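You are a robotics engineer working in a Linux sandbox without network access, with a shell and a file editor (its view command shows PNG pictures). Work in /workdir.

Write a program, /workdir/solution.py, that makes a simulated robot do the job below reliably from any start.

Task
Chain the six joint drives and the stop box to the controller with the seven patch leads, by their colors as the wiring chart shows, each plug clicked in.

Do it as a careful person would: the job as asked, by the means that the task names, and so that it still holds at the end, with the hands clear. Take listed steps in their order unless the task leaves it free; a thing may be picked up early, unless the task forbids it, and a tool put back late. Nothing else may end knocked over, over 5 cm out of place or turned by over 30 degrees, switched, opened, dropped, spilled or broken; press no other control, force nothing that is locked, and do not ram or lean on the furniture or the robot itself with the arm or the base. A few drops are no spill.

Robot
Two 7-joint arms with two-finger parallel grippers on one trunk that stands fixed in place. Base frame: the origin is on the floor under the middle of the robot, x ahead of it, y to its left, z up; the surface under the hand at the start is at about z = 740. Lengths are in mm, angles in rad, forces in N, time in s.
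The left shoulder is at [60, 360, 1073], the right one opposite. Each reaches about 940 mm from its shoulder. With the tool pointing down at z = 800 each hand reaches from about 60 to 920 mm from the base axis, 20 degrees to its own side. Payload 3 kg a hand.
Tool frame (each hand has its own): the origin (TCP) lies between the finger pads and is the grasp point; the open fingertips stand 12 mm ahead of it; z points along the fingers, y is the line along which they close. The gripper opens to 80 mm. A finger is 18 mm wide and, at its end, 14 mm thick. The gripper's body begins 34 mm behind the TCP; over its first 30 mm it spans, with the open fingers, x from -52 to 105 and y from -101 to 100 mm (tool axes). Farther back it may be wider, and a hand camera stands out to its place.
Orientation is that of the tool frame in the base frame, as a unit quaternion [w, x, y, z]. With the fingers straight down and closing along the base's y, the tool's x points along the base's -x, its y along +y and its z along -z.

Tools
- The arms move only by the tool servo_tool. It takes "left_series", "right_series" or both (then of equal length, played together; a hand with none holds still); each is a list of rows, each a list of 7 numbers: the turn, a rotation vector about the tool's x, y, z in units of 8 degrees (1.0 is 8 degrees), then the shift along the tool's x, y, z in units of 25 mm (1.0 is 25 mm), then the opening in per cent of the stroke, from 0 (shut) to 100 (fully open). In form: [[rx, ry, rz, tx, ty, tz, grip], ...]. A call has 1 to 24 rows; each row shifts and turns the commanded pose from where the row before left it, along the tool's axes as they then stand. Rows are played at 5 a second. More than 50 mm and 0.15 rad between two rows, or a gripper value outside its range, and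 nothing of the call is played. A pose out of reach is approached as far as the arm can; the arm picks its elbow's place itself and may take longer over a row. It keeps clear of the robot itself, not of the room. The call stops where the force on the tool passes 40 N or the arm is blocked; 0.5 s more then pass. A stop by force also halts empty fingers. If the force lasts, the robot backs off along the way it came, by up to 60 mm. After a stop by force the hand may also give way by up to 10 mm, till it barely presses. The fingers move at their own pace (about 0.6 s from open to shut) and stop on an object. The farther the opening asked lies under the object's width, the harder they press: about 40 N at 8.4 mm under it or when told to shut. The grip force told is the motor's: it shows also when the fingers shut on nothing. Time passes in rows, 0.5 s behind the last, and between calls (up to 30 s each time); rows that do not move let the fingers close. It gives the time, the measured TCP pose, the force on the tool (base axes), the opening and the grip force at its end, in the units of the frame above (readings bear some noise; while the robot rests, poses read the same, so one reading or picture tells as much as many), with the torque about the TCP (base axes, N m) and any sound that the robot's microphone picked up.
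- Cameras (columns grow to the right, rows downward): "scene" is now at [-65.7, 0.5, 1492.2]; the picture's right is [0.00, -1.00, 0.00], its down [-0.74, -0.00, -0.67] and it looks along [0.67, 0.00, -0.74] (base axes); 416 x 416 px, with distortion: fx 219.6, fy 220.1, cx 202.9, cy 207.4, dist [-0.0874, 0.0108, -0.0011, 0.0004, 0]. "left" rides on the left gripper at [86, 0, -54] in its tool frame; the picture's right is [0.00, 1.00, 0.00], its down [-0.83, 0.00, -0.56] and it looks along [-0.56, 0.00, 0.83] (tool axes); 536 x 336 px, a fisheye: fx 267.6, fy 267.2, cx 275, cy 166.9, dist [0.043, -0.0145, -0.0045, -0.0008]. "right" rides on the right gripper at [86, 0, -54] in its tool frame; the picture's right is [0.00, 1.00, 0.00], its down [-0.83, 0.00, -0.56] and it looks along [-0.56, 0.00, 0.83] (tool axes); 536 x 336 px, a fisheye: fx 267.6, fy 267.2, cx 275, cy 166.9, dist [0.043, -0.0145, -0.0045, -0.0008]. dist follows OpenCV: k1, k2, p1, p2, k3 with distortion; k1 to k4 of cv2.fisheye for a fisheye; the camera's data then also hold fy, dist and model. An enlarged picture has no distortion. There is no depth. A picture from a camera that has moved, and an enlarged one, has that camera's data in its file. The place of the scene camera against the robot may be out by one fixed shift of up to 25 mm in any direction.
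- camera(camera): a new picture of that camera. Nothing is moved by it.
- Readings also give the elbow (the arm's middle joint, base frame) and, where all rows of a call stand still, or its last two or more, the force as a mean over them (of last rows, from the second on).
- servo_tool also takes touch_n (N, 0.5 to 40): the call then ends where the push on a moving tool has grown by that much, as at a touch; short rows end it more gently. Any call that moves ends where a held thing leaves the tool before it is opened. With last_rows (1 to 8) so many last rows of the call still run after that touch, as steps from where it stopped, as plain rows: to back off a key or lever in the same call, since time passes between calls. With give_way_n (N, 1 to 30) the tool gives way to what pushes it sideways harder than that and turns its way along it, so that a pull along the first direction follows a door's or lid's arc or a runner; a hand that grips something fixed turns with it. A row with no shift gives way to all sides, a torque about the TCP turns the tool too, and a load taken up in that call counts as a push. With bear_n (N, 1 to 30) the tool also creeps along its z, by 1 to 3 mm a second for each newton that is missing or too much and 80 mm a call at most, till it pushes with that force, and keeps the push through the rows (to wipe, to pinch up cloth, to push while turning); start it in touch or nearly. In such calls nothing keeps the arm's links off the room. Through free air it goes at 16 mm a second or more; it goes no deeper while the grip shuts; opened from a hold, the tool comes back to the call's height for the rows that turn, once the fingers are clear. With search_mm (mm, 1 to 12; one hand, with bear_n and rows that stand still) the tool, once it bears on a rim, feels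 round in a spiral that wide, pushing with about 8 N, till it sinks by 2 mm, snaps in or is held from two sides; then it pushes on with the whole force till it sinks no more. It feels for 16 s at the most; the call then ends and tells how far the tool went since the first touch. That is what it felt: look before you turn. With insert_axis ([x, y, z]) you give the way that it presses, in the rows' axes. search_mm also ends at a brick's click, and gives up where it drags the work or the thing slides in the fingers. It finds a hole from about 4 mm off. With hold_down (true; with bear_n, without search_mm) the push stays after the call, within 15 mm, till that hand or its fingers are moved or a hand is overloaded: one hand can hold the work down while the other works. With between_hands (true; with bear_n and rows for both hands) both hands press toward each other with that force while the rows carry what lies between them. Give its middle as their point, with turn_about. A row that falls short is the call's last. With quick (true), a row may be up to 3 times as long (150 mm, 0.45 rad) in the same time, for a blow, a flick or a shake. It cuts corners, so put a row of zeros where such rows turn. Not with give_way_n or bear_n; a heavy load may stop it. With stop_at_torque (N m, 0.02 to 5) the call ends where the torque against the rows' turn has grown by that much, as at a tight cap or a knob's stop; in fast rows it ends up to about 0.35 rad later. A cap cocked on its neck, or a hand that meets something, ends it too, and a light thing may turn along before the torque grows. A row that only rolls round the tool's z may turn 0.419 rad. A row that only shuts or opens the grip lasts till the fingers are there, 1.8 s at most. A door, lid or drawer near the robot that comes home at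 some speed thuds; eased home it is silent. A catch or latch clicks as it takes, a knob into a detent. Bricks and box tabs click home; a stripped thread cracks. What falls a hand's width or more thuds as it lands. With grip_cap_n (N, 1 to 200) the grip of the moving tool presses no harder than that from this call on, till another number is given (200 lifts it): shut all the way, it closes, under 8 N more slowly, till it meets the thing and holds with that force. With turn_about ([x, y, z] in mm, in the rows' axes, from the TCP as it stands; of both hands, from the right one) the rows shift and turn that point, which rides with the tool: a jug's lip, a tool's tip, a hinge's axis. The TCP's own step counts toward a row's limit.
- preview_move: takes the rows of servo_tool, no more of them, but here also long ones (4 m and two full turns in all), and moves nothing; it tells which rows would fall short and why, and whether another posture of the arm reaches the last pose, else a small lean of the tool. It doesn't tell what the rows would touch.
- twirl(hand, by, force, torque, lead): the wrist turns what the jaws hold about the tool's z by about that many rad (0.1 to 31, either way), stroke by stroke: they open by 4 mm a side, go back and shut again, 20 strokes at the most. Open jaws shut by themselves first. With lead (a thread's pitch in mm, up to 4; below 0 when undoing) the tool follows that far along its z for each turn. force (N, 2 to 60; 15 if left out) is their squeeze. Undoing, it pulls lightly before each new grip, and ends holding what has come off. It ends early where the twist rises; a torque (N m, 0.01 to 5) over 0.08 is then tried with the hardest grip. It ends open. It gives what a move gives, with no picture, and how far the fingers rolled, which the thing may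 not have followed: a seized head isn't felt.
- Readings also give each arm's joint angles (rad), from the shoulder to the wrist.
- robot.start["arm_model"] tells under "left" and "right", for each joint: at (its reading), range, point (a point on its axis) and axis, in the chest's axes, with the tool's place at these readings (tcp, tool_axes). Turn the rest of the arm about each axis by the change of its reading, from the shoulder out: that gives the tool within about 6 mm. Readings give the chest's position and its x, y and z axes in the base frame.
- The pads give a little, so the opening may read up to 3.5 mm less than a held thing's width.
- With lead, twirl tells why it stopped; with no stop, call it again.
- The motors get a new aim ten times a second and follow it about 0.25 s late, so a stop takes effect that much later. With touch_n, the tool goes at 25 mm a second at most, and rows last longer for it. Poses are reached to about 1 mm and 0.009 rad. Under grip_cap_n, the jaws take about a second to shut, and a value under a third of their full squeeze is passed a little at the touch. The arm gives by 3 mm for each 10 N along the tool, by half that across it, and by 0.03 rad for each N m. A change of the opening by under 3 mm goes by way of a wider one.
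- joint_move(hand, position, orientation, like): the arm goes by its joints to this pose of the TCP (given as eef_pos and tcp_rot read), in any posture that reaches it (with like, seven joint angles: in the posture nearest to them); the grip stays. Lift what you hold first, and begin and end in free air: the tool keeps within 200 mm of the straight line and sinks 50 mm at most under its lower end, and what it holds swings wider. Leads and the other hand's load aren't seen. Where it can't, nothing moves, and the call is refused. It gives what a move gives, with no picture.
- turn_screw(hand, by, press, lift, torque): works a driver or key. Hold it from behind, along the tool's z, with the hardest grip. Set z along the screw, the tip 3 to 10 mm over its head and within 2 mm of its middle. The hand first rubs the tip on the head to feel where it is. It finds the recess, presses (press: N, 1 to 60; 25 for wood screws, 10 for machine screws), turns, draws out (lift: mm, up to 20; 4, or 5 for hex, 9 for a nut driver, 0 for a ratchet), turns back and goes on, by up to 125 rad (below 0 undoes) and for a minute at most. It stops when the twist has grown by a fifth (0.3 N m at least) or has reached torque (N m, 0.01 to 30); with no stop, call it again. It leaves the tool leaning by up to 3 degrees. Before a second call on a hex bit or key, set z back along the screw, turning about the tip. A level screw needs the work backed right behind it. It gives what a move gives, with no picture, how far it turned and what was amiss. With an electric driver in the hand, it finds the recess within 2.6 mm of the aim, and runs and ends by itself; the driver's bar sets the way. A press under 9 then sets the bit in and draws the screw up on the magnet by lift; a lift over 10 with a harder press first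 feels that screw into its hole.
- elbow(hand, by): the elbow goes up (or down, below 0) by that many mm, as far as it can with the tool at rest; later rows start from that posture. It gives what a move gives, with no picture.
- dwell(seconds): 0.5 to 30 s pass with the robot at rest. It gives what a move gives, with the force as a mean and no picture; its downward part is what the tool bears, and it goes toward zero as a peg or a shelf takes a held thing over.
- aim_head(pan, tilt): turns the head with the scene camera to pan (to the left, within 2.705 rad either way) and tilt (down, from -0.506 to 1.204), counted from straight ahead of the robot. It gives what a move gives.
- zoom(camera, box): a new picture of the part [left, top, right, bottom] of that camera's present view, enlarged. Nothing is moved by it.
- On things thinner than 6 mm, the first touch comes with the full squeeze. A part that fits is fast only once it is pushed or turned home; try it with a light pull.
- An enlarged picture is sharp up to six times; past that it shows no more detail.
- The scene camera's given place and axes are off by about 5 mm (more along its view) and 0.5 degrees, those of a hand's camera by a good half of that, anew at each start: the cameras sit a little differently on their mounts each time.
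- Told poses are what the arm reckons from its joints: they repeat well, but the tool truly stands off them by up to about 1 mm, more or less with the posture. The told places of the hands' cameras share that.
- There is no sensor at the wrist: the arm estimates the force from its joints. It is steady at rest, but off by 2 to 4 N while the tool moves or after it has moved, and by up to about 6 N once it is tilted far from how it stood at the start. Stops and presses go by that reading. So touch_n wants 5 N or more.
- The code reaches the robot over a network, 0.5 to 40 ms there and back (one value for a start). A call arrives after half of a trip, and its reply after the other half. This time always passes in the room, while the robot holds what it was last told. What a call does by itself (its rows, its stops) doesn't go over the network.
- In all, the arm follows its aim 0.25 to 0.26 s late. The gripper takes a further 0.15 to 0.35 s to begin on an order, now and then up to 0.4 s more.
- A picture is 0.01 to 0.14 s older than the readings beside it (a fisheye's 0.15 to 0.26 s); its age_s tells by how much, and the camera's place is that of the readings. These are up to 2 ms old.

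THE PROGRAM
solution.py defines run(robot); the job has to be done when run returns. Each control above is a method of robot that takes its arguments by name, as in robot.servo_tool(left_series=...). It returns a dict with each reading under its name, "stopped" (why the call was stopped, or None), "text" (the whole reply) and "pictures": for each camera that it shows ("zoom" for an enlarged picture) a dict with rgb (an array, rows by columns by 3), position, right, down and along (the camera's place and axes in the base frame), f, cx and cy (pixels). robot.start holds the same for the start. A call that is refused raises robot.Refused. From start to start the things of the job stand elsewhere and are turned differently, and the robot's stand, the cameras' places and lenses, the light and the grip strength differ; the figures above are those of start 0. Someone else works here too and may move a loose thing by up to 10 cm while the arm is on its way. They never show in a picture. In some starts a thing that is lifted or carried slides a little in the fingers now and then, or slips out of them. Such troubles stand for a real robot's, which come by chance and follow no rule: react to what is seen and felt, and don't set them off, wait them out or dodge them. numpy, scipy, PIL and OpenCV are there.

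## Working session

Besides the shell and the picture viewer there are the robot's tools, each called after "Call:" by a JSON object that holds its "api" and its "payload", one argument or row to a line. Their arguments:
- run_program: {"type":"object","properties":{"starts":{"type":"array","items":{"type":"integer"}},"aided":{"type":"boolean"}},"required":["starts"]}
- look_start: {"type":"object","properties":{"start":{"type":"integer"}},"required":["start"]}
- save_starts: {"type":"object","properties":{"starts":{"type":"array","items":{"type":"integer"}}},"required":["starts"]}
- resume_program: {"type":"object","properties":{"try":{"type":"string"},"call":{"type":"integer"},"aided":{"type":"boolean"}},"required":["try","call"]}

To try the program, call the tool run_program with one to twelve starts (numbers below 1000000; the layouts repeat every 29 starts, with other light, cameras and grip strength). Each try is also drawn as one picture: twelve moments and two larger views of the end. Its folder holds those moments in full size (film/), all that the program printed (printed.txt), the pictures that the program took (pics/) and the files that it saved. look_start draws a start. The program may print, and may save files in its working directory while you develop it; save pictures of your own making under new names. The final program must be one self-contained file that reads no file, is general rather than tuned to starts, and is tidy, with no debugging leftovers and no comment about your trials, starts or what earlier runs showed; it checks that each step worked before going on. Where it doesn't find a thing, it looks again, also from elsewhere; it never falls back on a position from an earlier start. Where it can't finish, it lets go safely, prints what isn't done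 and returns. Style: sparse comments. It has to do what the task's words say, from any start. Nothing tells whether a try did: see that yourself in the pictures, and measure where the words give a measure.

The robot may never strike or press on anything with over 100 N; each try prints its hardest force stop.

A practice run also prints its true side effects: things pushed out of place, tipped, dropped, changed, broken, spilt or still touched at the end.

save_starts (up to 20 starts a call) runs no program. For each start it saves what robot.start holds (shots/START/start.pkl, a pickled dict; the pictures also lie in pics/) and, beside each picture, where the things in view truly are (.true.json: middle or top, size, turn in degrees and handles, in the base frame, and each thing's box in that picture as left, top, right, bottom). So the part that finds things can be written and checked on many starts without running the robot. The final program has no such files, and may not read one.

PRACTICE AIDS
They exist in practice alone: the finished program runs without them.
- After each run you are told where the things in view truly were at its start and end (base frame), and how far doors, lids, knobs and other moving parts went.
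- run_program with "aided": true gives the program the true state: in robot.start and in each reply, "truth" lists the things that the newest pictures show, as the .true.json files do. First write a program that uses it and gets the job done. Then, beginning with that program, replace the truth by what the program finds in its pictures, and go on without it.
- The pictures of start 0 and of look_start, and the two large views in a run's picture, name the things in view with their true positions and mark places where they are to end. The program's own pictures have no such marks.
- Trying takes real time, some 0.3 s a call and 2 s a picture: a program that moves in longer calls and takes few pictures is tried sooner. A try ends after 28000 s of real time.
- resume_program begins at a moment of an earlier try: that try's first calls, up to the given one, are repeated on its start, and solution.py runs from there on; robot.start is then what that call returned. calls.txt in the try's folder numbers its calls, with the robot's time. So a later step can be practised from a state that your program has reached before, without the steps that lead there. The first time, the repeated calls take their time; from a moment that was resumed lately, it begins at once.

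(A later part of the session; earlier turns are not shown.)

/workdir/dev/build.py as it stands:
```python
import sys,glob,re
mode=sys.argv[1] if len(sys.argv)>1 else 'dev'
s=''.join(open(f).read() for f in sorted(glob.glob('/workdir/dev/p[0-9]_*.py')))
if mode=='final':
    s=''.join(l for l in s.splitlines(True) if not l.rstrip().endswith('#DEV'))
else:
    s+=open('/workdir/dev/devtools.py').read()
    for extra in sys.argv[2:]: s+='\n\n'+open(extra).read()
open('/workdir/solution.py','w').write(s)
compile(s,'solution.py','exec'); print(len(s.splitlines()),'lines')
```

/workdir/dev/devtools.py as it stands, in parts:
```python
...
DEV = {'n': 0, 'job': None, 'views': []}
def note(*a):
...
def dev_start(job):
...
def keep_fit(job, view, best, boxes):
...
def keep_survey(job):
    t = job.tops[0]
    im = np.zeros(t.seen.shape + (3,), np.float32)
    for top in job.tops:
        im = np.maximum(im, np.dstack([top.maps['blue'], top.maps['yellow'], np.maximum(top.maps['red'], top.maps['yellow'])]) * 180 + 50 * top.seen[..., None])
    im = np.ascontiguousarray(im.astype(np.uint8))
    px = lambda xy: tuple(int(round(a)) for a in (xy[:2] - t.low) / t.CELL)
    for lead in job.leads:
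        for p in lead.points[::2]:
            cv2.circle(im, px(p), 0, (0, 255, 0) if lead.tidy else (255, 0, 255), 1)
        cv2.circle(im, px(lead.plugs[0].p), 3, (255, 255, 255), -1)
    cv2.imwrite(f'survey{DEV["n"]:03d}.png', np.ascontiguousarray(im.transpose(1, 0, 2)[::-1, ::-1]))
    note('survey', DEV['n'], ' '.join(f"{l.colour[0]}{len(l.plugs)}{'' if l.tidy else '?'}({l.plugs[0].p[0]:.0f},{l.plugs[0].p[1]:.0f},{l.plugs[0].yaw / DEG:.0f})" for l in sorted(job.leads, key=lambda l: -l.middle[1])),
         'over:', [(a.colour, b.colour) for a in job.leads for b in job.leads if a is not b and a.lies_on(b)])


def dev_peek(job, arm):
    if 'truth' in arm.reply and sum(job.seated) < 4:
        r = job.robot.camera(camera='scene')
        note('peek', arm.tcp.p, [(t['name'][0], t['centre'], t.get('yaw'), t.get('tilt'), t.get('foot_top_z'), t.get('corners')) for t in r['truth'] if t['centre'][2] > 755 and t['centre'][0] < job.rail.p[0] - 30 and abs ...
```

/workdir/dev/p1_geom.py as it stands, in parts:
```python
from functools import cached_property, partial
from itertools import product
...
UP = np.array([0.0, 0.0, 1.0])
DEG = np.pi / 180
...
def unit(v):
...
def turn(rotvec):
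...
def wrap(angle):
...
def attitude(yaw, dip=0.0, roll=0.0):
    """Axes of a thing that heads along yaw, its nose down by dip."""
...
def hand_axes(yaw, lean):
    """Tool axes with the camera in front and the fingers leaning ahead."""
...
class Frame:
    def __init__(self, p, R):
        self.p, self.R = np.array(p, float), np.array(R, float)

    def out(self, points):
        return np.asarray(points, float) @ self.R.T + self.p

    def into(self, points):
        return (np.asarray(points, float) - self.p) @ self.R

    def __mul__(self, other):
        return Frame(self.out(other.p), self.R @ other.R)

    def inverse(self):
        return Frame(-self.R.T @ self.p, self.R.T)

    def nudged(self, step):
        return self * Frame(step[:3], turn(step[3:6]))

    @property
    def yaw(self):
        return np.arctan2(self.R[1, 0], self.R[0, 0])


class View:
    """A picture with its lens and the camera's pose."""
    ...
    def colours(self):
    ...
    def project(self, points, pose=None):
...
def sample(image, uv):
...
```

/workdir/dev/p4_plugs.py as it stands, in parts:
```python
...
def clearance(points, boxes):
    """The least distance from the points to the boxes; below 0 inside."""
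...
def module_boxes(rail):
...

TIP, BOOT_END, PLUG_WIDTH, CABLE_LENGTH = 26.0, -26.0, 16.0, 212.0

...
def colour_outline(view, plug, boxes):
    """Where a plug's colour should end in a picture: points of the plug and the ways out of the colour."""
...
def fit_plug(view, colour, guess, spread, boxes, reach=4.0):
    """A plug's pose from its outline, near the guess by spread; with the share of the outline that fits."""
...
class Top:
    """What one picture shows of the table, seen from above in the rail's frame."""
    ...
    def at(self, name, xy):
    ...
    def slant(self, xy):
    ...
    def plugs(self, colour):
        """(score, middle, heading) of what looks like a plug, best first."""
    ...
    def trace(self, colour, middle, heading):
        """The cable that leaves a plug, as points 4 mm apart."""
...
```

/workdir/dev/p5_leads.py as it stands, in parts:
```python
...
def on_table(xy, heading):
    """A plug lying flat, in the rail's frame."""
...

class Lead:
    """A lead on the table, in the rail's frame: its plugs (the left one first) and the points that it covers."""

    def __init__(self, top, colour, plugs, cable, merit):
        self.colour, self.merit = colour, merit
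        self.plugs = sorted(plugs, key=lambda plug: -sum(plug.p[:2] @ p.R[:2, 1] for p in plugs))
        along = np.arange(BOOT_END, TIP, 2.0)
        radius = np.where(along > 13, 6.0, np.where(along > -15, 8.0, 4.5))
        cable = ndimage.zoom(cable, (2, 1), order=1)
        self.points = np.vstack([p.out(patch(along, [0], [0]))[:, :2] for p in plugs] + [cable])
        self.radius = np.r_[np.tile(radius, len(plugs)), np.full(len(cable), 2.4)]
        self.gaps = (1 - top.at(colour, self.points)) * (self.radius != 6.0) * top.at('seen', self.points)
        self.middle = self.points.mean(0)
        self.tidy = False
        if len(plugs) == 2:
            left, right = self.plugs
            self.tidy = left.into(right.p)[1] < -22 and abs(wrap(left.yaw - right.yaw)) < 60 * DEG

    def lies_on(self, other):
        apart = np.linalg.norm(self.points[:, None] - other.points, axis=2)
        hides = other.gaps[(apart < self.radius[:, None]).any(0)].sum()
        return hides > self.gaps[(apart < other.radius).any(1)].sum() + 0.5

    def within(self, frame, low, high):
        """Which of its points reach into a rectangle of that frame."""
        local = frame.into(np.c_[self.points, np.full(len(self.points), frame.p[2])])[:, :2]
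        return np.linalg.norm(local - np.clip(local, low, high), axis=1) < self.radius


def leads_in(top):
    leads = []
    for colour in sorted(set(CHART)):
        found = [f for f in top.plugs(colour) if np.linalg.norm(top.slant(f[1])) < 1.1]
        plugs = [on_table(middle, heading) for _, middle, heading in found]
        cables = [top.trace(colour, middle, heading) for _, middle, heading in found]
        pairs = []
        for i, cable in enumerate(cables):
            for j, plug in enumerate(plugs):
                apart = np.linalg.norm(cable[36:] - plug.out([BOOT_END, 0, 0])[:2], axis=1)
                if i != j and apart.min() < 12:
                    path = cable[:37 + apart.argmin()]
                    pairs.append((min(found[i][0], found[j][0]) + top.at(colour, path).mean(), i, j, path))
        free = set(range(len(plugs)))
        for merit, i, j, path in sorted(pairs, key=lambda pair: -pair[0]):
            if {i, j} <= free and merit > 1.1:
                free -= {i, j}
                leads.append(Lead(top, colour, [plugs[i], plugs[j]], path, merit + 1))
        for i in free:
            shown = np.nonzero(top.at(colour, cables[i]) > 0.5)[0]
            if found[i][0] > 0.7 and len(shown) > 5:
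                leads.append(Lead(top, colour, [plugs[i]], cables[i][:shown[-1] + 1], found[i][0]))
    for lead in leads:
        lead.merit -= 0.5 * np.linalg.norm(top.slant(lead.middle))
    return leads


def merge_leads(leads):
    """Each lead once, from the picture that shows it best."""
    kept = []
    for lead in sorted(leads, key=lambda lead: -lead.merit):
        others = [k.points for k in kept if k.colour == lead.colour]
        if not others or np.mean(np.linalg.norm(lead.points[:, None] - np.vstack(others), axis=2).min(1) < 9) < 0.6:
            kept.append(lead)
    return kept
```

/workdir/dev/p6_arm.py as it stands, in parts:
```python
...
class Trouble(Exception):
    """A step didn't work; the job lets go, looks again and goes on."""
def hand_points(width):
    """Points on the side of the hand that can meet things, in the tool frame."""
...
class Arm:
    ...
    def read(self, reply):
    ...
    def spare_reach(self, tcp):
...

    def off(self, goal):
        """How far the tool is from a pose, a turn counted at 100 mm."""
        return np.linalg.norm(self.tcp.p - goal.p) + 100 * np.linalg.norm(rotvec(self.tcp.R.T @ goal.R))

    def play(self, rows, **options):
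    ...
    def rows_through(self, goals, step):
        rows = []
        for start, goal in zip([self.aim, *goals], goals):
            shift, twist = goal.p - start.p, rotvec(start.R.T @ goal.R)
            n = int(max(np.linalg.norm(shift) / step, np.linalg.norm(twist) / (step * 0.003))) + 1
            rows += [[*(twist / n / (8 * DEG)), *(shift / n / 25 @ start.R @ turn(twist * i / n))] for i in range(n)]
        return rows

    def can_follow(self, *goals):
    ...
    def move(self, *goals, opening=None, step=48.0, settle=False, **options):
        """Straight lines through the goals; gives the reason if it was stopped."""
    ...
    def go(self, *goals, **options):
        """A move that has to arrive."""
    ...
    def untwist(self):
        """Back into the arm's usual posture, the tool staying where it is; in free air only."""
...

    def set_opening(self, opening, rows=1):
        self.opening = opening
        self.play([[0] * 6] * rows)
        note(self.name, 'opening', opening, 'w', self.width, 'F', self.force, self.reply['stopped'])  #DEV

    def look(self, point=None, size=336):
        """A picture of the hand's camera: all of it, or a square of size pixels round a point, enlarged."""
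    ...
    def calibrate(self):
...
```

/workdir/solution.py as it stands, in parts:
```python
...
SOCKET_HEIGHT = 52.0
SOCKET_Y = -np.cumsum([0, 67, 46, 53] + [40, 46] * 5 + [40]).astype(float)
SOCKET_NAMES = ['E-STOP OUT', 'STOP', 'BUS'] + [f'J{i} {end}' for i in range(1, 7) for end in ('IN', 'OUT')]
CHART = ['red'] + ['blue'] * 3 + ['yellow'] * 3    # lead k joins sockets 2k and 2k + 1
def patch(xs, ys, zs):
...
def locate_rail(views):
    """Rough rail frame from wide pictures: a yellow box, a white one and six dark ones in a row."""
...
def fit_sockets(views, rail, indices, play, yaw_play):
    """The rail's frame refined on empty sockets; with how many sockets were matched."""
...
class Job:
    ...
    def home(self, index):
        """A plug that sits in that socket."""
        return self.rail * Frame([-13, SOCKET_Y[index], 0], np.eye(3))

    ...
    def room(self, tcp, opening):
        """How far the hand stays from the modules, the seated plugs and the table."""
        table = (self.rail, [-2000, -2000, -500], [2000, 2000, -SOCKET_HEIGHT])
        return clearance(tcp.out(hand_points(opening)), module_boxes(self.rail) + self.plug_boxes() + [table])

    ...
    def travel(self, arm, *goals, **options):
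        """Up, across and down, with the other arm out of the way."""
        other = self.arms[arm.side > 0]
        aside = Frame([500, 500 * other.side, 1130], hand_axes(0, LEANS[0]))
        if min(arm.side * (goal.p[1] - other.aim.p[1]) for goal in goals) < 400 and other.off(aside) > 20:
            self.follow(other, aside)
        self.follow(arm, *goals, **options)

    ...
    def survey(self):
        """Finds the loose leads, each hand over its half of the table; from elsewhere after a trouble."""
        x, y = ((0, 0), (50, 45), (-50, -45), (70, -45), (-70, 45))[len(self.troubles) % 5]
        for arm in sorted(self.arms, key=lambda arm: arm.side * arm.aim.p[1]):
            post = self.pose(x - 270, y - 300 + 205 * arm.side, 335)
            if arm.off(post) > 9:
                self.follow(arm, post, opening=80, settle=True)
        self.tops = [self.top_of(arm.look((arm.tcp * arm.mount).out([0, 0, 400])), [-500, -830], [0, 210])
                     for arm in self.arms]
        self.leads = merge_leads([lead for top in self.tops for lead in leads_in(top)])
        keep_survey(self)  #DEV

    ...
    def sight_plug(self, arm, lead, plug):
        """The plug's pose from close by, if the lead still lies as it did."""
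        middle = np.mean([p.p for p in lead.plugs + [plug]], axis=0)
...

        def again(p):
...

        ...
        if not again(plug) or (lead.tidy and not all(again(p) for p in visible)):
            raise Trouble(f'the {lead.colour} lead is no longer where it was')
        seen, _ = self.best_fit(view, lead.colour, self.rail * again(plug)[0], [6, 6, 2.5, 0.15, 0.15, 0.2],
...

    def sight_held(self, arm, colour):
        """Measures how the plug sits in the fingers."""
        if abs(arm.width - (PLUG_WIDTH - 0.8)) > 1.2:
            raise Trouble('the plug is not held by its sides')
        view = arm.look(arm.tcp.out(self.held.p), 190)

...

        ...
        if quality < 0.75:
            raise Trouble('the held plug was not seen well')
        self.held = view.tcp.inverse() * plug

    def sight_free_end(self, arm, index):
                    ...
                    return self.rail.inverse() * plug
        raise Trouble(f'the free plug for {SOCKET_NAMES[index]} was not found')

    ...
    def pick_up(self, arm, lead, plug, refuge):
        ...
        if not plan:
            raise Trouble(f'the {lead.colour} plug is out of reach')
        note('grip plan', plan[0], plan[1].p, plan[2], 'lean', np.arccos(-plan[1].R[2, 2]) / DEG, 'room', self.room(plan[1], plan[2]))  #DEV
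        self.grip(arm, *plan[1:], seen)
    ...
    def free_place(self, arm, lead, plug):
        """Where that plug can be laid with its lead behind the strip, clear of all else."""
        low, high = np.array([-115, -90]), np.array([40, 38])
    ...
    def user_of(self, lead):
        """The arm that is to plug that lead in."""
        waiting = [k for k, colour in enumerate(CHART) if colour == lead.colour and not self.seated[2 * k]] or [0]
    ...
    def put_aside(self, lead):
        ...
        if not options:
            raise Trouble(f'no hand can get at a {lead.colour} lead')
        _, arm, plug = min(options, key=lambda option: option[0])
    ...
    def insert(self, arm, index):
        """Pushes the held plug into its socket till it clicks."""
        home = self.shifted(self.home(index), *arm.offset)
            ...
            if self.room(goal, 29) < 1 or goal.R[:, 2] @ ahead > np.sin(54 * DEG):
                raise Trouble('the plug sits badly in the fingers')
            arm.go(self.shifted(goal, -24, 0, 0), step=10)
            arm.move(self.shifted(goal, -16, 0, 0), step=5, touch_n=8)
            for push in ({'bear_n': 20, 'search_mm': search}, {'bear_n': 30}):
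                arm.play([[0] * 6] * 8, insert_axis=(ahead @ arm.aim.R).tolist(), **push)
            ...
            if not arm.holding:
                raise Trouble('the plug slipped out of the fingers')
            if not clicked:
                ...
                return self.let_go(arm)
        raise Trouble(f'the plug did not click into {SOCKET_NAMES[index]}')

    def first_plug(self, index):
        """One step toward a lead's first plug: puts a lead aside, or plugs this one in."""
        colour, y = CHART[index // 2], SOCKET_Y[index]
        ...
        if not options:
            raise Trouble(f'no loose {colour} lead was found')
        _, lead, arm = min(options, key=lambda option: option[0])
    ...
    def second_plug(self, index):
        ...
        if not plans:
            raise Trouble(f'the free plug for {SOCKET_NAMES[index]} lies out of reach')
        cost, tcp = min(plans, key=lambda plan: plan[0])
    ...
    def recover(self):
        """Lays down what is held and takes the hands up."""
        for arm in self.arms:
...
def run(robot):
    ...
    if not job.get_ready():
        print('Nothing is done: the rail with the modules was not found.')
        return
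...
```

View /tmp/a.png

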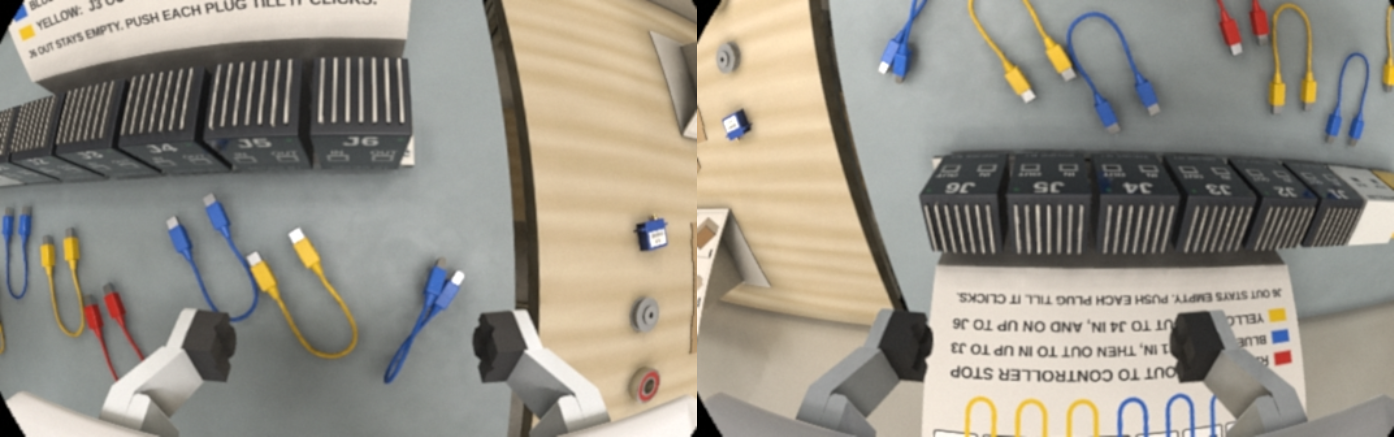

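```bash
cd /workdir; cp -r dev /tmp/dev_012
python3 - <<'E'
import re
p='dev/p5_leads.py'; s=open(p).read()
old=s[s.index('class Lead:'):s.index('    def lies_on')]
new='''class Lead:
    """A lead on the table, in the rail's frame: its plugs (the left one first) and the points that it covers."""

    def __init__(self, top, colour, plugs, cable, merit, heap=False):
        self.colour, self.merit, self.heap = colour, merit, heap
        self.plugs = sorted(plugs, key=lambda plug: -sum(plug.p[:2] @ p.R[:2, 1] for p in plugs))
        along = np.arange(BOOT_END, TIP, 2.0)
        radius = np.where(along > 13, 6.0, np.where(along > -15, 8.0, 4.5)) * (1 + heap)
        self.points = np.vstack([p.out(patch(along, [0], [0]))[:, :2] for p in plugs] + [cable])
        self.radius = np.r_[np.tile(radius, len(plugs)), np.full(len(cable), CABLE_RADIUS)]
        self.cable = cable
        self.gaps = (1 - top.at(colour, self.points)) * (self.radius != 6.0) * top.at('seen', self.points) * (not heap)
        self.middle = self.points.mean(0)
        self.tidy = False
        if len(plugs) == 2:
            left, right = self.plugs
            self.tidy = left.into(right.p)[1] < -22 and abs(wrap(left.yaw - right.yaw)) < 60 * DEG

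'''
s=s.replace(old,new)
s=s.replace('''        return np.linalg.norm(local - np.clip(local, low, high), axis=1) < self.radius

''','''        return np.linalg.norm(local - np.clip(local, low, high), axis=1) < self.radius

    def cable_spots(self):
        """Frames along the cable, each with its distance from the nearer plug."""
        for point in self.cable[2::5]:
            near = self.cable[np.linalg.norm(self.cable - point, axis=1) < 9]
            way = np.linalg.svd(near - near.mean(0))[2][0]
            spot = on_table(near.mean(0), np.arctan2(way[1], way[0]))
            yield spot, min(np.linalg.norm(spot.p - plug.p) for plug in self.plugs)

''')
s=s.replace("cables = [top.trace(colour, middle, heading) for _, middle, heading in found]","cables = [ndimage.zoom(top.trace(colour, middle, heading), (2, 1), order=1) for _, middle, heading in found]")
s=s.replace("cable[36:] - plug","cable[72:] - plug").replace("path = cable[:37 + apart.argmin()]","path = cable[:73 + apart.argmin()]").replace("len(shown) > 5:","len(shown) > 10:")
s=s.replace('''def merge_leads(leads):''','''def heaps_in(top, colour):
    """Leads whose plugs lie too close to be told apart: patches of that colour with a thick and a thin part."""
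    mask = (top.maps[colour] > 0.6).astype(np.uint8)
    thick = cv2.distanceTransform(mask, cv2.DIST_L2, 5) * top.CELL
    ridge = (mask > 0) & (thick > ndimage.maximum_filter(thick, 3) - 0.5)
    count, labels = cv2.connectedComponents(cv2.dilate(mask, np.ones((3, 3), np.uint8)))
    for k in np.nonzero(np.bincount(labels[mask > 0], minlength=count) * top.CELL ** 2 > 900)[0]:
        head, thin = (top.grid[(labels == k) & part] for part in (thick > 6, ridge & (thick < 5)))
        if 4 < len(head) < 500 and np.linalg.norm(top.slant(head.mean(0))) < 1.1:
            apart = np.linalg.norm(thin - head.mean(0), axis=1)
            cable = thin[(apart > 28) & (apart < 150)]
            if len(cable) > 25 and np.mean(apart > 150) < 0.3:
                x, y = head.mean(0) - cable.mean(0)
                merit = -np.linalg.norm(top.slant(head.mean(0)))
                yield Lead(top, colour, [on_table(head.mean(0), np.arctan2(y, x))], cable, merit, heap=True)


def merge_leads(leads):''')
open(p,'w').write(s)
p='dev/p4_plugs.py'; s=open(p).read()
s=s.replace("TIP, BOOT_END, PLUG_WIDTH, CABLE_LENGTH = 26.0, -26.0, 16.0, 212.0","TIP, BOOT_END, PLUG_WIDTH = 26.0, -26.0, 16.0\nCABLE_LENGTH, CABLE_RADIUS = 212.0, 2.4")
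open(p,'w').write(s)
p='dev/p6_arm.py'; s=open(p).read()
s=s.replace('''    def off(self, goal):''','''    def twist(self, tcp):
        """About how far the wrist is rolled; it has room from -0.5 to 5 rad."""
        x, y, _ = tcp.out([0, 0, -207]) - self.shoulder
        return (self.side * (tcp.yaw - np.arctan2(y, x)) + 1.3) % (2 * np.pi) - 1.3

    def the_way_round(self, goals):
        """The goals, with a pose between any two that the wrist has to turn far for."""
        way = []
        for start, goal in zip([self.aim, *goals], goals):
            change = self.twist(goal) - self.twist(start)
            if abs(change) > 2:
                way.append(Frame((start.p + goal.p) / 2, turn(UP * self.side * change / 2) @ start.R))
            way.append(goal)
        return way

    def off(self, goal):''')
s=s.replace('''        rows = []
        for start, goal in zip([self.aim, *goals], goals):
            shift''','''        rows, goals = [], self.the_way_round(goals)
        for start, goal in zip([self.aim, *goals], goals):
            shift''')
open(p,'w').write(s)
E
cat > dev/p7_job.py <<'E'


# ---------------------------------------------------------------- the job

LEANS = np.array([22, 32, 42]) * DEG    # of the fingers toward the rail; the more, the higher the hand's camera
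CARRY_HEIGHT = 160.0                    # of the tool over the sockets, so that the other plug hangs clear
GRIP_HEIGHT = 10.0                      # of the tool over a plug's axis
STRIP = 140.0                           # depth of the strip before the sockets that has to be clear
BLOCKED = 20.0                          # cost of a grip with a cable in the fingers' way; a plug counts twice
PATIENCE = 16                           # steps without a further plug in, after which the job is given up
RAIL_AXES = Frame([0, 0, 0], np.eye(3))
Grip = namedtuple('Grip', 'cost tcp opening spot on_cable')


class Job:
    def __init__(self, robot):
        self.robot = robot
        self.arms = [Arm(robot, 'left'), Arm(robot, 'right')]
        self.rail = None
        self.seated = [False] * (2 * len(CHART))
        self.leads, self.tops = [], []
        self.held = self.refuge = None    # the plug in the tool frame, and where it can be laid down
        self.doubtful = None              # the socket whose plug may be part of the way in
        self.setbacks, self.tried = 0, []    # since the last click: troubles, and the spots that were gripped

    # ---- places and ways

    def pose(self, x, y, z, yaw=0.0, lean=LEANS[0]):
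        return self.rail * Frame([x, y, z], hand_axes(yaw, lean))

    def shifted(self, frame, x, y, z):
        return Frame(frame.p + self.rail.R @ [x, y, z], frame.R)

    def home(self, index):
        """A plug that sits in that socket."""
        return self.rail * Frame([-13, SOCKET_Y[index], 0], np.eye(3))

    def plug_boxes(self, but=None):
        return [box for i, seated in enumerate(self.seated) if seated and i != but
                for box in ((self.home(i), [-15, -8, -7], [13, 8, 7]), (self.home(i), [-28, -4, -4], [-15, 4, 4]))]

    def room(self, tcp, opening):
        """How far the hand stays from the modules, the seated plugs and the table."""
        table = (self.rail, [-2000, -2000, -500], [2000, 2000, -SOCKET_HEIGHT])
        return clearance(tcp.out(hand_points(opening)), module_boxes(self.rail) + self.plug_boxes() + [table])

    def raised(self, tcp, height=CARRY_HEIGHT):
        return Frame([*tcp.p[:2], max(tcp.p[2], self.rail.p[2] + height)], tcp.R)

    def nearest_arm(self, tcp):
        return max(self.arms, key=lambda arm: min(arm.spare_reach(tcp), 25) - arm.off(tcp) / 100)

    def travel(self, arm, *goals, **options):
        """Up, across and down, with the other arm out of the way."""
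        other = self.arms[arm.side > 0]
        aside = Frame([500, 500 * other.side, 1130], hand_axes(0, LEANS[0]))
        if min(arm.side * (goal.p[1] - other.aim.p[1]) for goal in goals) < 400 and other.off(aside) > 20:
            self.follow(other, aside)
        self.follow(arm, *goals, **options)

    def follow(self, arm, *goals, **options):
        way = [self.raised(arm.aim), *map(self.raised, goals), goals[-1]]
        if not arm.can_follow(*way):
            up = self.raised(arm.aim, CARRY_HEIGHT + 40)
            arm.move(way[0], self.shifted(up, min(0, -150 - self.rail.into(up.p)[0]), 0, 0), step=30)
            if arm.tcp.p[2] > self.rail.p[2] + CARRY_HEIGHT - 10:
                arm.untwist()
            way[0] = self.raised(arm.aim)
        arm.go(*way, **options)

    def approach(self, arm, *goals, **options):
        """Straight to a goal that is near, else by way of the carrying height."""
        near = arm.off(goals[0]) < 220 and abs(arm.twist(goals[0]) - arm.twist(arm.aim)) < 1
        (arm.go if near else partial(self.travel, arm))(*goals, **options)

    # ---- looking

    def get_ready(self):
        for arm in self.arms:
            arm.go(*(Frame([560, 300 * arm.side, 1050], axes)
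                     for axes in (hand_axes(arm.side * np.pi / 2, 0), hand_axes(0, 20 * DEG))))
            arm.posture = arm.joints
        for x, y, z in ((620, -40, 990), (560, -40, 1060), (600, 110, 1030), (600, -190, 1030)):
            for arm in sorted(self.arms, key=lambda arm: -arm.side * y):
                arm.move(Frame([x, y + 210 * arm.side, z], hand_axes(0, LEANS[-1])), opening=80, settle=True)
            for arm in self.arms:
                if arm.mount is arm.told:
                    arm.calibrate()
            views = [arm.look() for arm in self.arms]
            rail, score = locate_rail(views)
            rail, matched = fit_sockets(views, rail, list(range(len(SOCKET_Y))), 8, 0.02)
            note('rail', rail.p, rail.yaw, score, matched)  #DEV
            if score > 0.75 and matched >= 5:
                self.rail = rail
                return
        raise Trouble('the rail with the modules was not found')

    def top_of(self, view, low, high, height=7.0):
        boxes = [(frame, np.array(a) - 3, np.array(b) + 3) for frame, a, b in self.plug_boxes()]
        boxes += [(self.home(i), [-80, -6, -8], [-26, 6, 3]) for i, seated in enumerate(self.seated)
                  if seated and self.seated[i ^ 1]]
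        return Top(view, self.rail, view.fingers + module_boxes(self.rail) + boxes, low, high, height)

    def survey(self):
        """Finds the loose leads, each hand over its half of the table; from elsewhere after a trouble."""
        x, y = ((0, 0), (50, 45), (-50, -45), (70, -45), (-70, 45))[self.setbacks % 5]
        for arm in sorted(self.arms, key=lambda arm: arm.side * arm.aim.p[1]):
            post = self.pose(x - 270, y - 300 + 205 * arm.side, 335)
            if arm.off(post) > 9:
                self.follow(arm, post, opening=80, settle=True)
        self.tops = [self.top_of(arm.look((arm.tcp * arm.mount).out([0, 0, 400])), [-500, -830], [0, 210])
                     for arm in self.arms]
        self.leads = merge_leads([lead for top in self.tops for lead in leads_in(top)])
        for colour in set(CHART):
            loose = sum(c == colour and not any(self.seated[2 * k:2 * k + 2]) for k, c in enumerate(CHART))
            if sum(lead.colour == colour for lead in self.leads) < loose:
                self.leads = merge_leads(self.leads + [heap for top in self.tops for heap in heaps_in(top, colour)])
        keep_survey(self)  #DEV

    def best_fit(self, view, colour, guess, spread, turns, but=None):
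        boxes = view.fingers + module_boxes(self.rail) + self.plug_boxes(but)
        best = guess, 0.0
        for roll, dip in turns:
            fit = fit_plug(view, colour, guess.nudged([0, 0, 0, roll, dip, 0]), spread, boxes)
            best = fit if fit[1] > best[1] else best
            if best[1] > 0.96:
                break
        keep_fit(self, view, best, boxes)  #DEV
        return best if best[1] > 0.6 else (guess, 0.0)

    def sight_plug(self, arm, lead, plug):
        """The plug's pose from close by, if the lead still lies as it did."""
        middle = np.mean([p.p for p in lead.plugs + [plug]], axis=0)
        yaw = np.clip(wrap(2 * plug.yaw) / 2, -0.5, 0.5)
        x, y = middle[:2] - 80 * attitude(yaw)[:2, 0]
        self.travel(arm, self.pose(min(x, -105), y, 70, yaw), opening=34, settle=True)
        view = arm.look(self.rail.out(middle), 230)
        top = self.top_of(view, middle[:2] - 90, middle[:2] + 90)
        found = [on_table(xy, heading) for _, xy, heading in top.plugs(lead.colour)]

        def again(p):
            return [f for f in found if np.linalg.norm(f.p - p.p) < 12 and abs(wrap(f.yaw - p.yaw)) < 0.6]

        visible = [p for p in lead.plugs if top.at('seen', p.out(patch([-26, 0, 26], [-9, 9], [0]))[:, :2]).min() > 0.9]
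        if not again(plug) or (lead.tidy and not all(again(p) for p in visible)):
            raise Trouble(f'the {lead.colour} lead is no longer where it was')
        seen, _ = self.best_fit(view, lead.colour, self.rail * again(plug)[0], [6, 6, 2.5, 0.15, 0.15, 0.2],
                                [(0, 0), (0.3, 0), (-0.3, 0), (0, 0.2)])
        seen = self.rail.inverse() * seen
        for other in self.leads:
            other.points += (seen.p - plug.p)[:2]
        return seen

    def sight_held(self, arm, colour):
        """Measures how the plug sits in the fingers."""
        if not arm.holds_plug:
            raise Trouble('the plug is not held by its sides')
        view = arm.look(arm.tcp.out(self.held.p), 190)

        def contrast(plug):
            points, n, px = colour_outline(view, plug, view.fingers)
            uv, image = view.project(plug.out(points)), view.colours[colour]
            return np.sum(sample(image, uv - 1.5 * px * n) - sample(image, uv + 1.5 * px * n))

        guess = max(((view.tcp * self.held).nudged([x, 0, 0, 0, 0, 0]) for x in np.arange(-16, 16.1, 2)), key=contrast)
        plug, quality = self.best_fit(view, colour, guess, [10, 0.6, 6, 0.02, 0.3, 0.03],
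                                      [(0, dip) for dip in (0, 0.2, -0.2, 0.5, -0.5)])
        if quality < 0.75:
            raise Trouble('the held plug was not seen well')
        self.held = view.tcp.inverse() * plug

    def sight_free_end(self, arm, index, expected):
        """The free plug of a lead whose other plug is in, as a lead with the cable next to that plug."""
        colour, y = CHART[index // 2], expected.p[1]
        others = [plug.p[:2] for lead in self.leads if len(lead.plugs) == 2 and self.setbacks for plug in lead.plugs]
        for dx, dy, z in ((0, 0, 55), (-40, -40, 95), (-40, 50, 95), (-90, 0, 120)):
            self.approach(arm, self.pose(dx - 105, y + dy, z, 0, LEANS[1]), opening=36, settle=True)
            view = arm.look(self.rail.out([dx / 2 - 45, y, -30]), 240 - dx // 2)
            top = self.top_of(view, [-220, y - 130], [20, y + 160], 12)
            for _, xy, heading in sorted(top.plugs(colour), key=lambda f: np.linalg.norm(f[1] - expected.p[:2])):
                far = np.linalg.norm(xy - expected.p[:2]) > 55
                if (far and not self.setbacks) or any(np.linalg.norm(xy - other) < 15 for other in others):
                    continue
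                guess = self.rail * Frame([*xy, top.z], attitude(heading, 0.25))
                plug, quality = self.best_fit(view, colour, guess, [6, 6, 6, 0.3, 0.25, 0.2],
                                              [(0.15, 0), (0, -0.2), (-0.2, 0), (0.45, 0.2)])
                if quality > 0.75 - 0.05 * self.setbacks:
                    cable = ndimage.zoom(top.trace(colour, xy, heading)[:12], (2, 1), order=1)
                    return Lead(top, colour, [self.rail.inverse() * plug], cable, quality)
        raise Trouble(f'the free plug for {SOCKET_NAMES[index]} was not found')

    # ---- gripping

    def cheapest_grip(self, arm, lead, choices, on_cable):
        """The best of (cost, what is gripped, where, opening, lean) that the hand can get at, or None."""
        best = None
        for cost, thing, spot, opening, lean in sorted(choices, key=lambda choice: choice[0]):
            if best and cost >= best.cost:
                break
            lowest = 12 * np.cos(lean) + 9 * np.sin(lean) - SOCKET_HEIGHT
            height = lowest if on_cable else max(spot.p[2], 7 - SOCKET_HEIGHT) + GRIP_HEIGHT
            for other in self.leads:
                under = other.within(spot, [-14, -opening / 2 - 16], [14, opening / 2 + 16])
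                if other is lead:
                    under &= np.abs(thing.into(np.c_[other.points, 0 * other.radius])[:, 1]) + other.radius > 11.5
                if under.any():
                    cost += BLOCKED * (1 + np.any(other.radius[under] > 4))
                    height = height if on_cable else max(height, 10.7 + GRIP_HEIGHT - SOCKET_HEIGHT)
            tcp = self.pose(*spot.p[:2], height, spot.yaw, lean)
            twist = arm.twist(tcp)
            cost += 12 * max(-0.35 - twist, 0) + max(twist - 1.7, 0) + 12 * self.tries_at(thing)
            if ((not best or cost < best.cost) and -1 < twist < 4.5 and arm.spare_reach(tcp) > 15
                    and self.room(self.shifted(tcp, 0, 0, 2 * on_cable), opening) > 1.5):
                best = Grip(cost, tcp, opening, thing, on_cable)
        return best

    def tries_at(self, thing):
        return sum(np.linalg.norm((thing.p - spot.p)[:2]) < 10 for spot in self.tried)

    def plug_grip(self, arm, lead, plug, any_way):
        """With any_way, also a grip that is no good for plugging in."""
        stances = [(2 * i, lean, 0) for i, lean in enumerate(LEANS)]
        if any_way:
            stances += [(2, 5 * DEG, 0), (4, 5 * DEG, np.pi), (5, LEANS[0], np.pi), (7, LEANS[2], np.pi)]
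        choices = [(cost + abs(off) / 4 + (back - 3) / 2 + (opening < 30), plug,
                    Frame(plug.out([-back, 0, 0]), attitude(plug.yaw + flip + off * DEG)), opening, lean)
                   for (cost, lean, flip), off, back, opening in product(stances, (0, 10, -10, 20, -20), (3, 7, 11), (34, 24))
                   if opening > 30 or abs(off) <= 10]
        return self.cheapest_grip(arm, lead, choices, False)

    def cable_grip(self, arm, lead):
        choices = [(BLOCKED + 2 + abs(apart - 55) / 10 + lean / (12 * DEG), spot, spot.nudged([0, 0, 0, 0, 0, flip]), 22, lean)
                   for (spot, apart), flip, lean in product(lead.cable_spots(), (0, np.pi), (5 * DEG, LEANS[0], LEANS[2]))]
        return self.cheapest_grip(arm, lead, choices, True)

    def take(self, arm, grip, plug, sink=0.0):
        """Comes down and shuts; with sink, first presses the plug level by that much in a light grip."""
        start = self.shifted(grip.tcp, 0, 0, sink)
        above = self.shifted(start, -5 * (self.rail.into(start.p)[0] > -70), 0, 22)
        self.approach(arm, self.shifted(above, 0, 0, 35), above, opening=grip.opening, step=30)
        arm.move(start, step=5, touch_n=14)
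        if arm.off(start) > 6:
            raise Trouble('the fingers met something on their way down')
        if sink:
            arm.set_opening(PLUG_WIDTH - 1.2)
            arm.move(grip.tcp, step=3)
        arm.set_opening(0)
        if not (arm.holding and arm.width < 13 if grip.on_cable else arm.holds_plug):
            raise Trouble('the fingers did not get a good hold')
        held = arm.tcp.inverse() * self.rail * plug
        x, y = unit(held.R[:, 0] * [1, 0, 1]), np.array([0, np.sign(held.R[1, 1]), 0])
        self.held = held if grip.on_cable else Frame(held.p * [1, 0, 1], np.c_[x, y, np.cross(x, y)])

    def pick_up(self, arm, lead, grip, any_way):
        """Lifts a loose lead, having chosen a place where it can be laid down."""
        plug = min(lead.plugs, key=lambda plug: np.linalg.norm(plug.p - grip.spot.p))
        refuge = self.free_place(arm, lead, plug, grip)
        try:
            if not grip.on_cable:
                plug = self.sight_plug(arm, lead, plug)
                better = self.plug_grip(arm, lead, plug, any_way)
                if not better or better.cost > max(grip.cost + 10, BLOCKED):
                    raise Trouble(f'the fingers have no room at the {lead.colour} plug')
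                grip = better
            note('grip plan', grip.cost, grip.tcp.p, grip.opening, 'cable', grip.on_cable, 'yaw', grip.tcp.yaw / DEG, 'lean', np.arccos(-grip.tcp.R[2, 2]) / DEG, 'room', self.room(grip.tcp, grip.opening))  #DEV
            self.take(arm, grip, plug)
        finally:
            self.tried.append(grip.spot)
        self.refuge = refuge
        clear = self.shifted(arm.aim, -25 * (plug.p[0] > -90), 0, 12)
        arm.go(clear, self.raised(clear), step=25)

    def let_go(self, arm, *way):
        arm.set_opening(min(arm.width + 13, 80))
        self.held = self.refuge = None
        arm.go(*way, self.shifted(way[-1] if way else arm.aim, -15, 0, 45), step=25)

    def lay_down(self, arm, topple=False):
        """With topple, the fingers leave sideways, which lays over a loop that stands on edge."""
        level = self.rail * self.refuge * self.held.inverse()
        level.p += UP * max(1.0, 1.5 - self.room(level, arm.width))
        if arm.off(level) > 110:
            ahead = [] if arm.holds_plug else [self.shifted(level, 65, 0, 130)]
            self.travel(arm, *(ahead or [self.shifted(level, 20, 0, 60)]), step=36)
        arm.go(self.shifted(level, 0, 0, 8), step=15)
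        arm.move(level, step=4, touch_n=10)
        up = self.shifted(arm.aim, 0, 0, 15)
        self.let_go(arm, *([up, up.nudged([0, 50, 0, 0, 0, 0])] if topple else []))

    # ---- clearing the way

    def free_place(self, arm, lead, plug, grip):
        """Where that plug can be laid with its lead behind the strip, clear of all else."""
        side = np.clip(plug.into([*lead.middle, 0])[1], -26, 26)
        low, high = np.array([-115, side - 64]), np.array([40, side + 64])
        hold = (self.rail * on_table(plug.p, plug.yaw)).inverse() * grip.tcp
        user, best = self.user_of(lead), (np.inf, on_table(plug.p, plug.yaw))
        for x, y, _ in patch(np.arange(-STRIP - 45, -345, -15), np.arange(-5, -665, -12) - side, [0]):
            place = on_table((x, y), 0)
            tcp = self.rail * place * hold
            cost = 0.15 * np.hypot(x - plug.p[0], y - plug.p[1]) - 0.3 * x
            cost += 2 * max(70 - user.spare_reach(self.pose(x, y, 17 - SOCKET_HEIGHT)), 0)
            if cost < best[0] and arm.spare_reach(tcp) > 35 and -0.6 < arm.twist(tcp) < 4.5:
                cost += sum(40 * other.within(place, low, high).sum() + other.within(place, low - 20, high + 20).sum() / 2
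                            for other in self.leads if other is not lead)
                best = min(best, (cost, place), key=lambda option: option[0])
        return best[1]

    def user_of(self, lead):
        """The arm that is to plug that lead in."""
        waiting = [k for k, colour in enumerate(CHART) if colour == lead.colour and not self.seated[2 * k]] or [0]
        rank = sum(other.colour == lead.colour and other.middle[1] > lead.middle[1] for other in self.leads)
        tcp = self.pose(-17, SOCKET_Y[2 * waiting[min(rank, len(waiting) - 1)]], 10)
        return max(self.arms, key=lambda arm: arm.spare_reach(tcp))

    def put_aside(self, lead):
        """Lays a lead, or what lies on it, down afresh in a free place."""
        for _ in self.leads:
            lead = next((other for other in self.leads if other is not lead and other.lies_on(lead)), lead)
        options = []
        for arm in self.arms:
            grips = [self.plug_grip(arm, lead, plug, True) for plug in lead.plugs if not lead.heap]
            for rank, grip in enumerate(grips + [self.cable_grip(arm, lead)]):
                if grip:
                    options.append((grip.cost + rank - min(arm.spare_reach(grip.tcp), 100) / 30, arm, grip))
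        if not options:
            raise Trouble(f'no hand can get at a {lead.colour} lead')
        _, arm, grip = min(options, key=lambda option: option[0])
        note('PARK', lead.colour, arm.name, grip.spot.p, grip.spot.yaw / DEG, 'cable' * grip.on_cable, grip.cost)  #DEV
        self.pick_up(arm, lead, grip, True)
        note('  to', self.refuge.p)  #DEV
        self.lay_down(arm, topple=grip.on_cable)

    def in_the_way(self, lead, index):
        y = SOCKET_Y[index & ~1]
        return lead.within(RAIL_AXES, [-STRIP, y - 125], [0, y + 35]).any()

    # ---- plugging in

    def latched(self, arm, index):
        """Tries the held plug with a light pull; a loose one comes out."""
        stopped = arm.move(self.shifted(arm.aim, -16, 0, 0), step=4, touch_n=12)
        return bool(stopped) and arm.holding and self.home(index).into(arm.tcp.out(self.held.p))[0] > -6

    def insert(self, arm, index):
        """Pushes the held plug into its socket till it clicks."""
        home = self.shifted(self.home(index), *arm.offset)
        ahead = self.rail.R[:, 0]
        for search in (5, 7, 9):
            arm.go(self.shifted(home, -45, 0, 0) * self.held.inverse(), step=25, settle=True)
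            self.sight_held(arm, CHART[index // 2])
            goal = home * self.held.inverse()
            note('held', self.held.p, 'lean', np.arcsin(goal.R[:, 2] @ ahead) / DEG, 'room', self.room(goal, 29))  #DEV
            if self.room(goal, 29) < 1 or goal.R[:, 2] @ ahead > np.sin(54 * DEG):
                raise Trouble('the plug sits badly in the fingers')
            arm.go(self.shifted(goal, -24, 0, 0), step=10)
            self.doubtful = index
            arm.move(self.shifted(goal, -16, 0, 0), step=5, touch_n=8)
            for push in ({'bear_n': 20, 'search_mm': search}, {'bear_n': 30}):
                if not arm.holding:
                    raise Trouble('the plug slipped out of the fingers')
                arm.play([[0] * 6] * 8, insert_axis=(ahead @ arm.aim.R).tolist(), **push)
                reached = home.into(arm.tcp.out(self.held.p))
                clicked = 'snap' in str(arm.reply.get('heard')) and reached[0] > -4
                note('PUSH' if clicked else 'NOCLICK', index, 'reached', reached, 'heard', arm.reply.get('heard'), 'went', [v for k, v in arm.reply.items() if 'went' in k], str(arm.reply['stopped'])[30:70], 'F', arm.force, 'w', arm.width)  #DEV
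                if clicked or not -9 < reached[0] < 4:
                    break
            if clicked:
                arm.offset[1:] += 0.6 * np.clip(reached[1:], -4, 4)
            if clicked or self.latched(arm, index):
                self.seated[index], self.doubtful = True, None
                return self.let_go(arm)
        raise Trouble(f'the plug did not click into {SOCKET_NAMES[index]}')

    def first_plug(self, index):
        """One step toward a lead's first plug: puts a lead aside, or plugs this one in."""
        colour, y = CHART[index // 2], SOCKET_Y[index]
        self.survey()
        goal = self.pose(-17, y, GRIP_HEIGHT)
        options = []
        for lead in self.leads:
            if lead.colour == colour:
                covered = any(other.lies_on(lead) for other in self.leads if other is not lead)
                cost = 25 * covered - 15 * (lead.points[:, 0].max() > -STRIP) - 0.02 * lead.middle[1]
                options.append((cost + 40 + 100 * (len(lead.plugs) < 2), lead, None, None))
                for arm in self.arms if lead.tidy else []:
                    grip = arm.spare_reach(goal) > 30 and self.plug_grip(arm, lead, lead.plugs[0], False)
                    if grip and grip.cost < BLOCKED:
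                        spare = min(arm.spare_reach(goal), arm.spare_reach(grip.tcp), 120)
                        options.append((cost + grip.cost - spare / 20, lead, arm, grip))
        if not options:
            raise Trouble(f'no loose {colour} lead was found')
        _, lead, arm, grip = min(options, key=lambda option: option[0])
        for other in self.leads:
            if other is not lead and (self.in_the_way(other, index) or other.lies_on(lead)):
                return self.put_aside(other)
        if arm is None:
            return self.put_aside(lead)
        note('LEAD', index // 2, lead.colour, arm.name, lead.plugs[0].p, lead.plugs[0].yaw / DEG)  #DEV
        self.pick_up(arm, lead, grip, False)
        over = self.raised(self.shifted(self.home(index), -45, 0, 0) * self.held.inverse())
        way = [over]
        if any(self.seated) and lead.plugs[0].p[1] > y:
            way.insert(0, self.shifted(over, -90, 0, 0))
        self.travel(arm, *way, step=40)
        self.insert(arm, index)

    def free_end_grip(self, arm, plug):
        """A grip close to the rail, on a plug that will lie flat once it is pressed."""
        grips = []
        for back, yaw, up in product((2, 5, 8, 11, 14), np.arange(-16, 17, 8) * DEG, (0, 2)):
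            tcp = self.pose(*plug.out([-back, 0, GRIP_HEIGHT + 0.3 + up]), yaw, LEANS[-1])
            askew = abs(wrap(yaw - plug.yaw))
            if askew < 0.7 and self.room(tcp, 36) > 1.5 and arm.spare_reach(tcp) > 0:
                gap = clearance(tcp.out(hand_points(36)), self.plug_boxes())
                grips.append(Grip(back + 2 * up + 8 * askew + 1.5 * max(7 - gap, 0), tcp, 36, plug, False))
        return min(grips, key=lambda grip: grip.cost, default=None)

    def second_plug(self, index):
        """One step toward a lead's second plug: clears or shifts it, or plugs it in."""
        if self.setbacks:
            self.survey()
            for other in self.leads:
                if len(other.plugs) == 2 and self.in_the_way(other, index):
                    return self.put_aside(other)
        handy = on_table((-42, SOCKET_Y[index ^ 1] + (-62 if index % 2 else 62)), 0)
        arm = self.nearest_arm(self.pose(-30, handy.p[1] - 10, 17 - SOCKET_HEIGHT, 0.15, LEANS[-1]))
        end = self.sight_free_end(arm, index, handy)
        plug = end.plugs[0]
        dip = max(-plug.R[2, 0], 0)
        flat = on_table(plug.p[:2] + 10 * dip * plug.R[:2, 0], plug.yaw)
        grip = self.free_end_grip(arm, flat)
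        if not grip or self.tries_at(flat) % 3 == 2:
            self.leads = [end]
            anyhow = [g for g in (self.plug_grip(arm, end, flat, True), self.cable_grip(arm, end)) if g]
            grip = min(anyhow, key=lambda grip: grip.cost, default=None)
            if not grip:
                raise Trouble(f'the free plug for {SOCKET_NAMES[index]} lies out of reach')
            note('SHIFT', index, 'plug', plug.p - [0, SOCKET_Y[index - 1], 0], plug.yaw / DEG, 'cable' * grip.on_cable, grip.cost)  #DEV
            self.tried.append(grip.spot)
            self.take(arm, grip, flat)
            self.refuge = handy
            arm.go(self.shifted(arm.aim, min(-48 - flat.p[0], 0), 0, 4), step=10)
            return self.lay_down(arm)
        note('second', index, 'plug', plug.p - [0, SOCKET_Y[index - 1], 0], plug.yaw / DEG, 'cost', grip.cost, 'tcp', self.rail.into(grip.tcp.p), 'yaw', grip.tcp.yaw / DEG)  #DEV
        self.tried.append(flat)
        self.take(arm, grip, flat, min(12 * dip, 4) if dip > 0.12 else 0)
        self.refuge = handy
        arm.go(self.shifted(arm.aim, min(-48 - flat.p[0], 0), 0, 2), step=10)
        self.insert(arm, index)

    # ---- checking

    def inspect(self, indices):
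        """Looks which of these sockets hold a plug, and deals with one that isn't all the way in."""
        found = {}
        for x, y, z in ((-110, 0, 75), (-95, -30, 55), (-120, 30, 55)):
            missing = [i for i in indices if i not in found]
            if missing:
                middle = SOCKET_Y[missing].mean()
                post = self.pose(x, middle + y, z, 0, LEANS[1])
                arm = self.nearest_arm(post)
                self.approach(arm, post, opening=60, settle=True)
                view = arm.look(self.rail.out([-20, middle, 0]), 320)
            for i in missing:
                for out in (0, 5, 10):
                    plug, quality = self.best_fit(view, CHART[i // 2], self.shifted(self.home(i), -out, 0, 0),
                                                  [6, 2, 0.5, 0.02, 0.02, 0.02], [(0, 0)], i)
                    if quality > found.get(i, (None, 0))[1]:
                        found[i] = plug, quality
                    if quality > 0.85:
                        break
        self.doubtful = None
        for i in indices:
            self.seated[i] = i in found and self.home(i).into(found[i][0].p)[0] > -3
            note('inspect' if self.seated[i] else 'NOT HOME', i, *((float(found[i][1]), self.home(i).into(found[i][0].p)) if i in found else ()))  #DEV
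        for i in found:
            if not self.seated[i]:
                self.doubtful, plug = i, self.rail.inverse() * found[i][0]
                grip = Grip(0, self.pose(*plug.out([-3, 0, GRIP_HEIGHT])), 28, plug, False)
                arm = self.nearest_arm(grip.tcp)
                self.take(arm, grip, plug)
                self.seated[i] = self.latched(arm, i)
                self.refuge = on_table((-42, SOCKET_Y[i] - 15), 0)
                self.let_go(arm) if self.seated[i] else self.insert(arm, i)
                self.doubtful = None

    # ---- the whole

    def recover(self):
        """Lays down what is held and takes the hands up."""
        for arm in self.arms:
            with suppress(Trouble):
                if arm.holding and self.refuge:
                    self.lay_down(arm)
            if arm.opening == 0 or arm.aim.p[2] < self.rail.p[2] + 40:
                arm.set_opening(max(arm.opening, min(arm.width + 13, 80)))
                arm.move(self.shifted(arm.aim, -15, 0, 60), step=20)
        self.held = self.refuge = None

    def next_step(self):
        """Does one step; gives True once every plug has been seen to sit home."""
        if self.doubtful is not None:
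            self.inspect([self.doubtful])
        elif all(self.seated):
            for group in np.array_split(np.arange(len(self.seated)), 4)[::-1]:
                self.inspect(group.tolist())
            return all(self.seated)
        else:
            waiting = [i for i, seated in enumerate(self.seated) if not seated]
            index = next((i for i in waiting if self.seated[i ^ 1]), waiting[0])
            (self.second_plug if self.seated[index ^ 1] else self.first_plug)(index)
        return False

    def work(self):
        """Gives None when the job is done, else the last trouble."""
        most, steps, last = 0, 0, 'it made no headway'
        while steps < PATIENCE:
            try:
                if self.next_step():
                    return None
            except (Trouble, self.robot.Refused) as trouble:
                note('TROUBLE', trouble)  #DEV
                self.setbacks, last = self.setbacks + 1, str(trouble)
                self.recover()
            steps += 1
            if sum(self.seated) > most:
                most, steps, self.setbacks, self.tried = sum(self.seated), 0, 0, []
        return last

    def withdraw(self):
        for arm in sorted(self.arms, key=lambda arm: arm.aim.p[2]):
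            with suppress(Trouble):
                self.follow(arm, Frame([520, 330 * arm.side, 1100], hand_axes(0, LEANS[0])), opening=80)


def run(robot):
    job = Job(robot)
    dev_start(job)  #DEV
    try:
        job.get_ready()
    except Trouble as trouble:
        print(f'No lead is plugged in: {trouble}.')
        return
    trouble = job.work()
    job.withdraw()
    if trouble:
        empty = [name for name, seated in zip(SOCKET_NAMES, job.seated) if not seated]
        print(f'Not done ({trouble}). ' + (f'No plug is clicked into {", ".join(empty)}.' if empty else
                                           'The plugs could not all be checked.'))
    else:
        print('All seven leads are clicked in.')
E
sed -i 's/^from functools import cached_property, partial/from collections import namedtuple\nfrom contextlib import suppress\nfrom functools import cached_property, partial/' dev/p1_geom.py
python3 - <<'E'
p='/workdir/dev/p6_arm.py'; s=open(p).read()
s=s.replace('''    def set_opening(self''','''    @property
    def holds_plug(self):
        """By its two narrow sides."""
        return self.opening == 0 and abs(self.width - (PLUG_WIDTH - 0.8)) < 1.2

    def set_opening(self''')
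open(p,'w').write(s)
p='/workdir/dev/devtools.py'; s=open(p).read()
s=s[:s.index('def dev_peek')]
s=s.replace("{'' if l.tidy else '?'}","{'' if l.tidy else 'H' if l.heap else '?'}")
s=s.replace("np.ascontiguousarray(im.transpose(1, 0, 2)[::-1, ::-1]))","np.ascontiguousarray(im.transpose(1, 0, 2)[::-1, ::-1][:300]))")
open(p,'w').write(s)
E
python3 dev/build.py dev; python3 -m pyflakes solution.py 2>/dev/null | head; grep -h "opening 0 " runs/012*/log.txt | awk '{for(i=1;i<=NF;i++) if($i=="w") printf "%s ",$(i+1)}'
```

```text
1379 lines
15.10 15.10 15.10 15.10 15.10 15.10 15.10 15.10 15.10 15.10 15.10 15.10 15.10 15.10 15.10 15.10 15.10 15.10 15.10 15.30 15.50 15.50 15.50 15.30 15.50 15.50 15.50 15.50 15.50 15.30 15.50 15.30 15.50 15.30 15.50 15.30 15.10 15.10 15.10 15.10 15.00 15.10 15.00 15.00 15.10 15.10 15.00 15.10 15.10 15.10 15.00 15.10 15.00 
```

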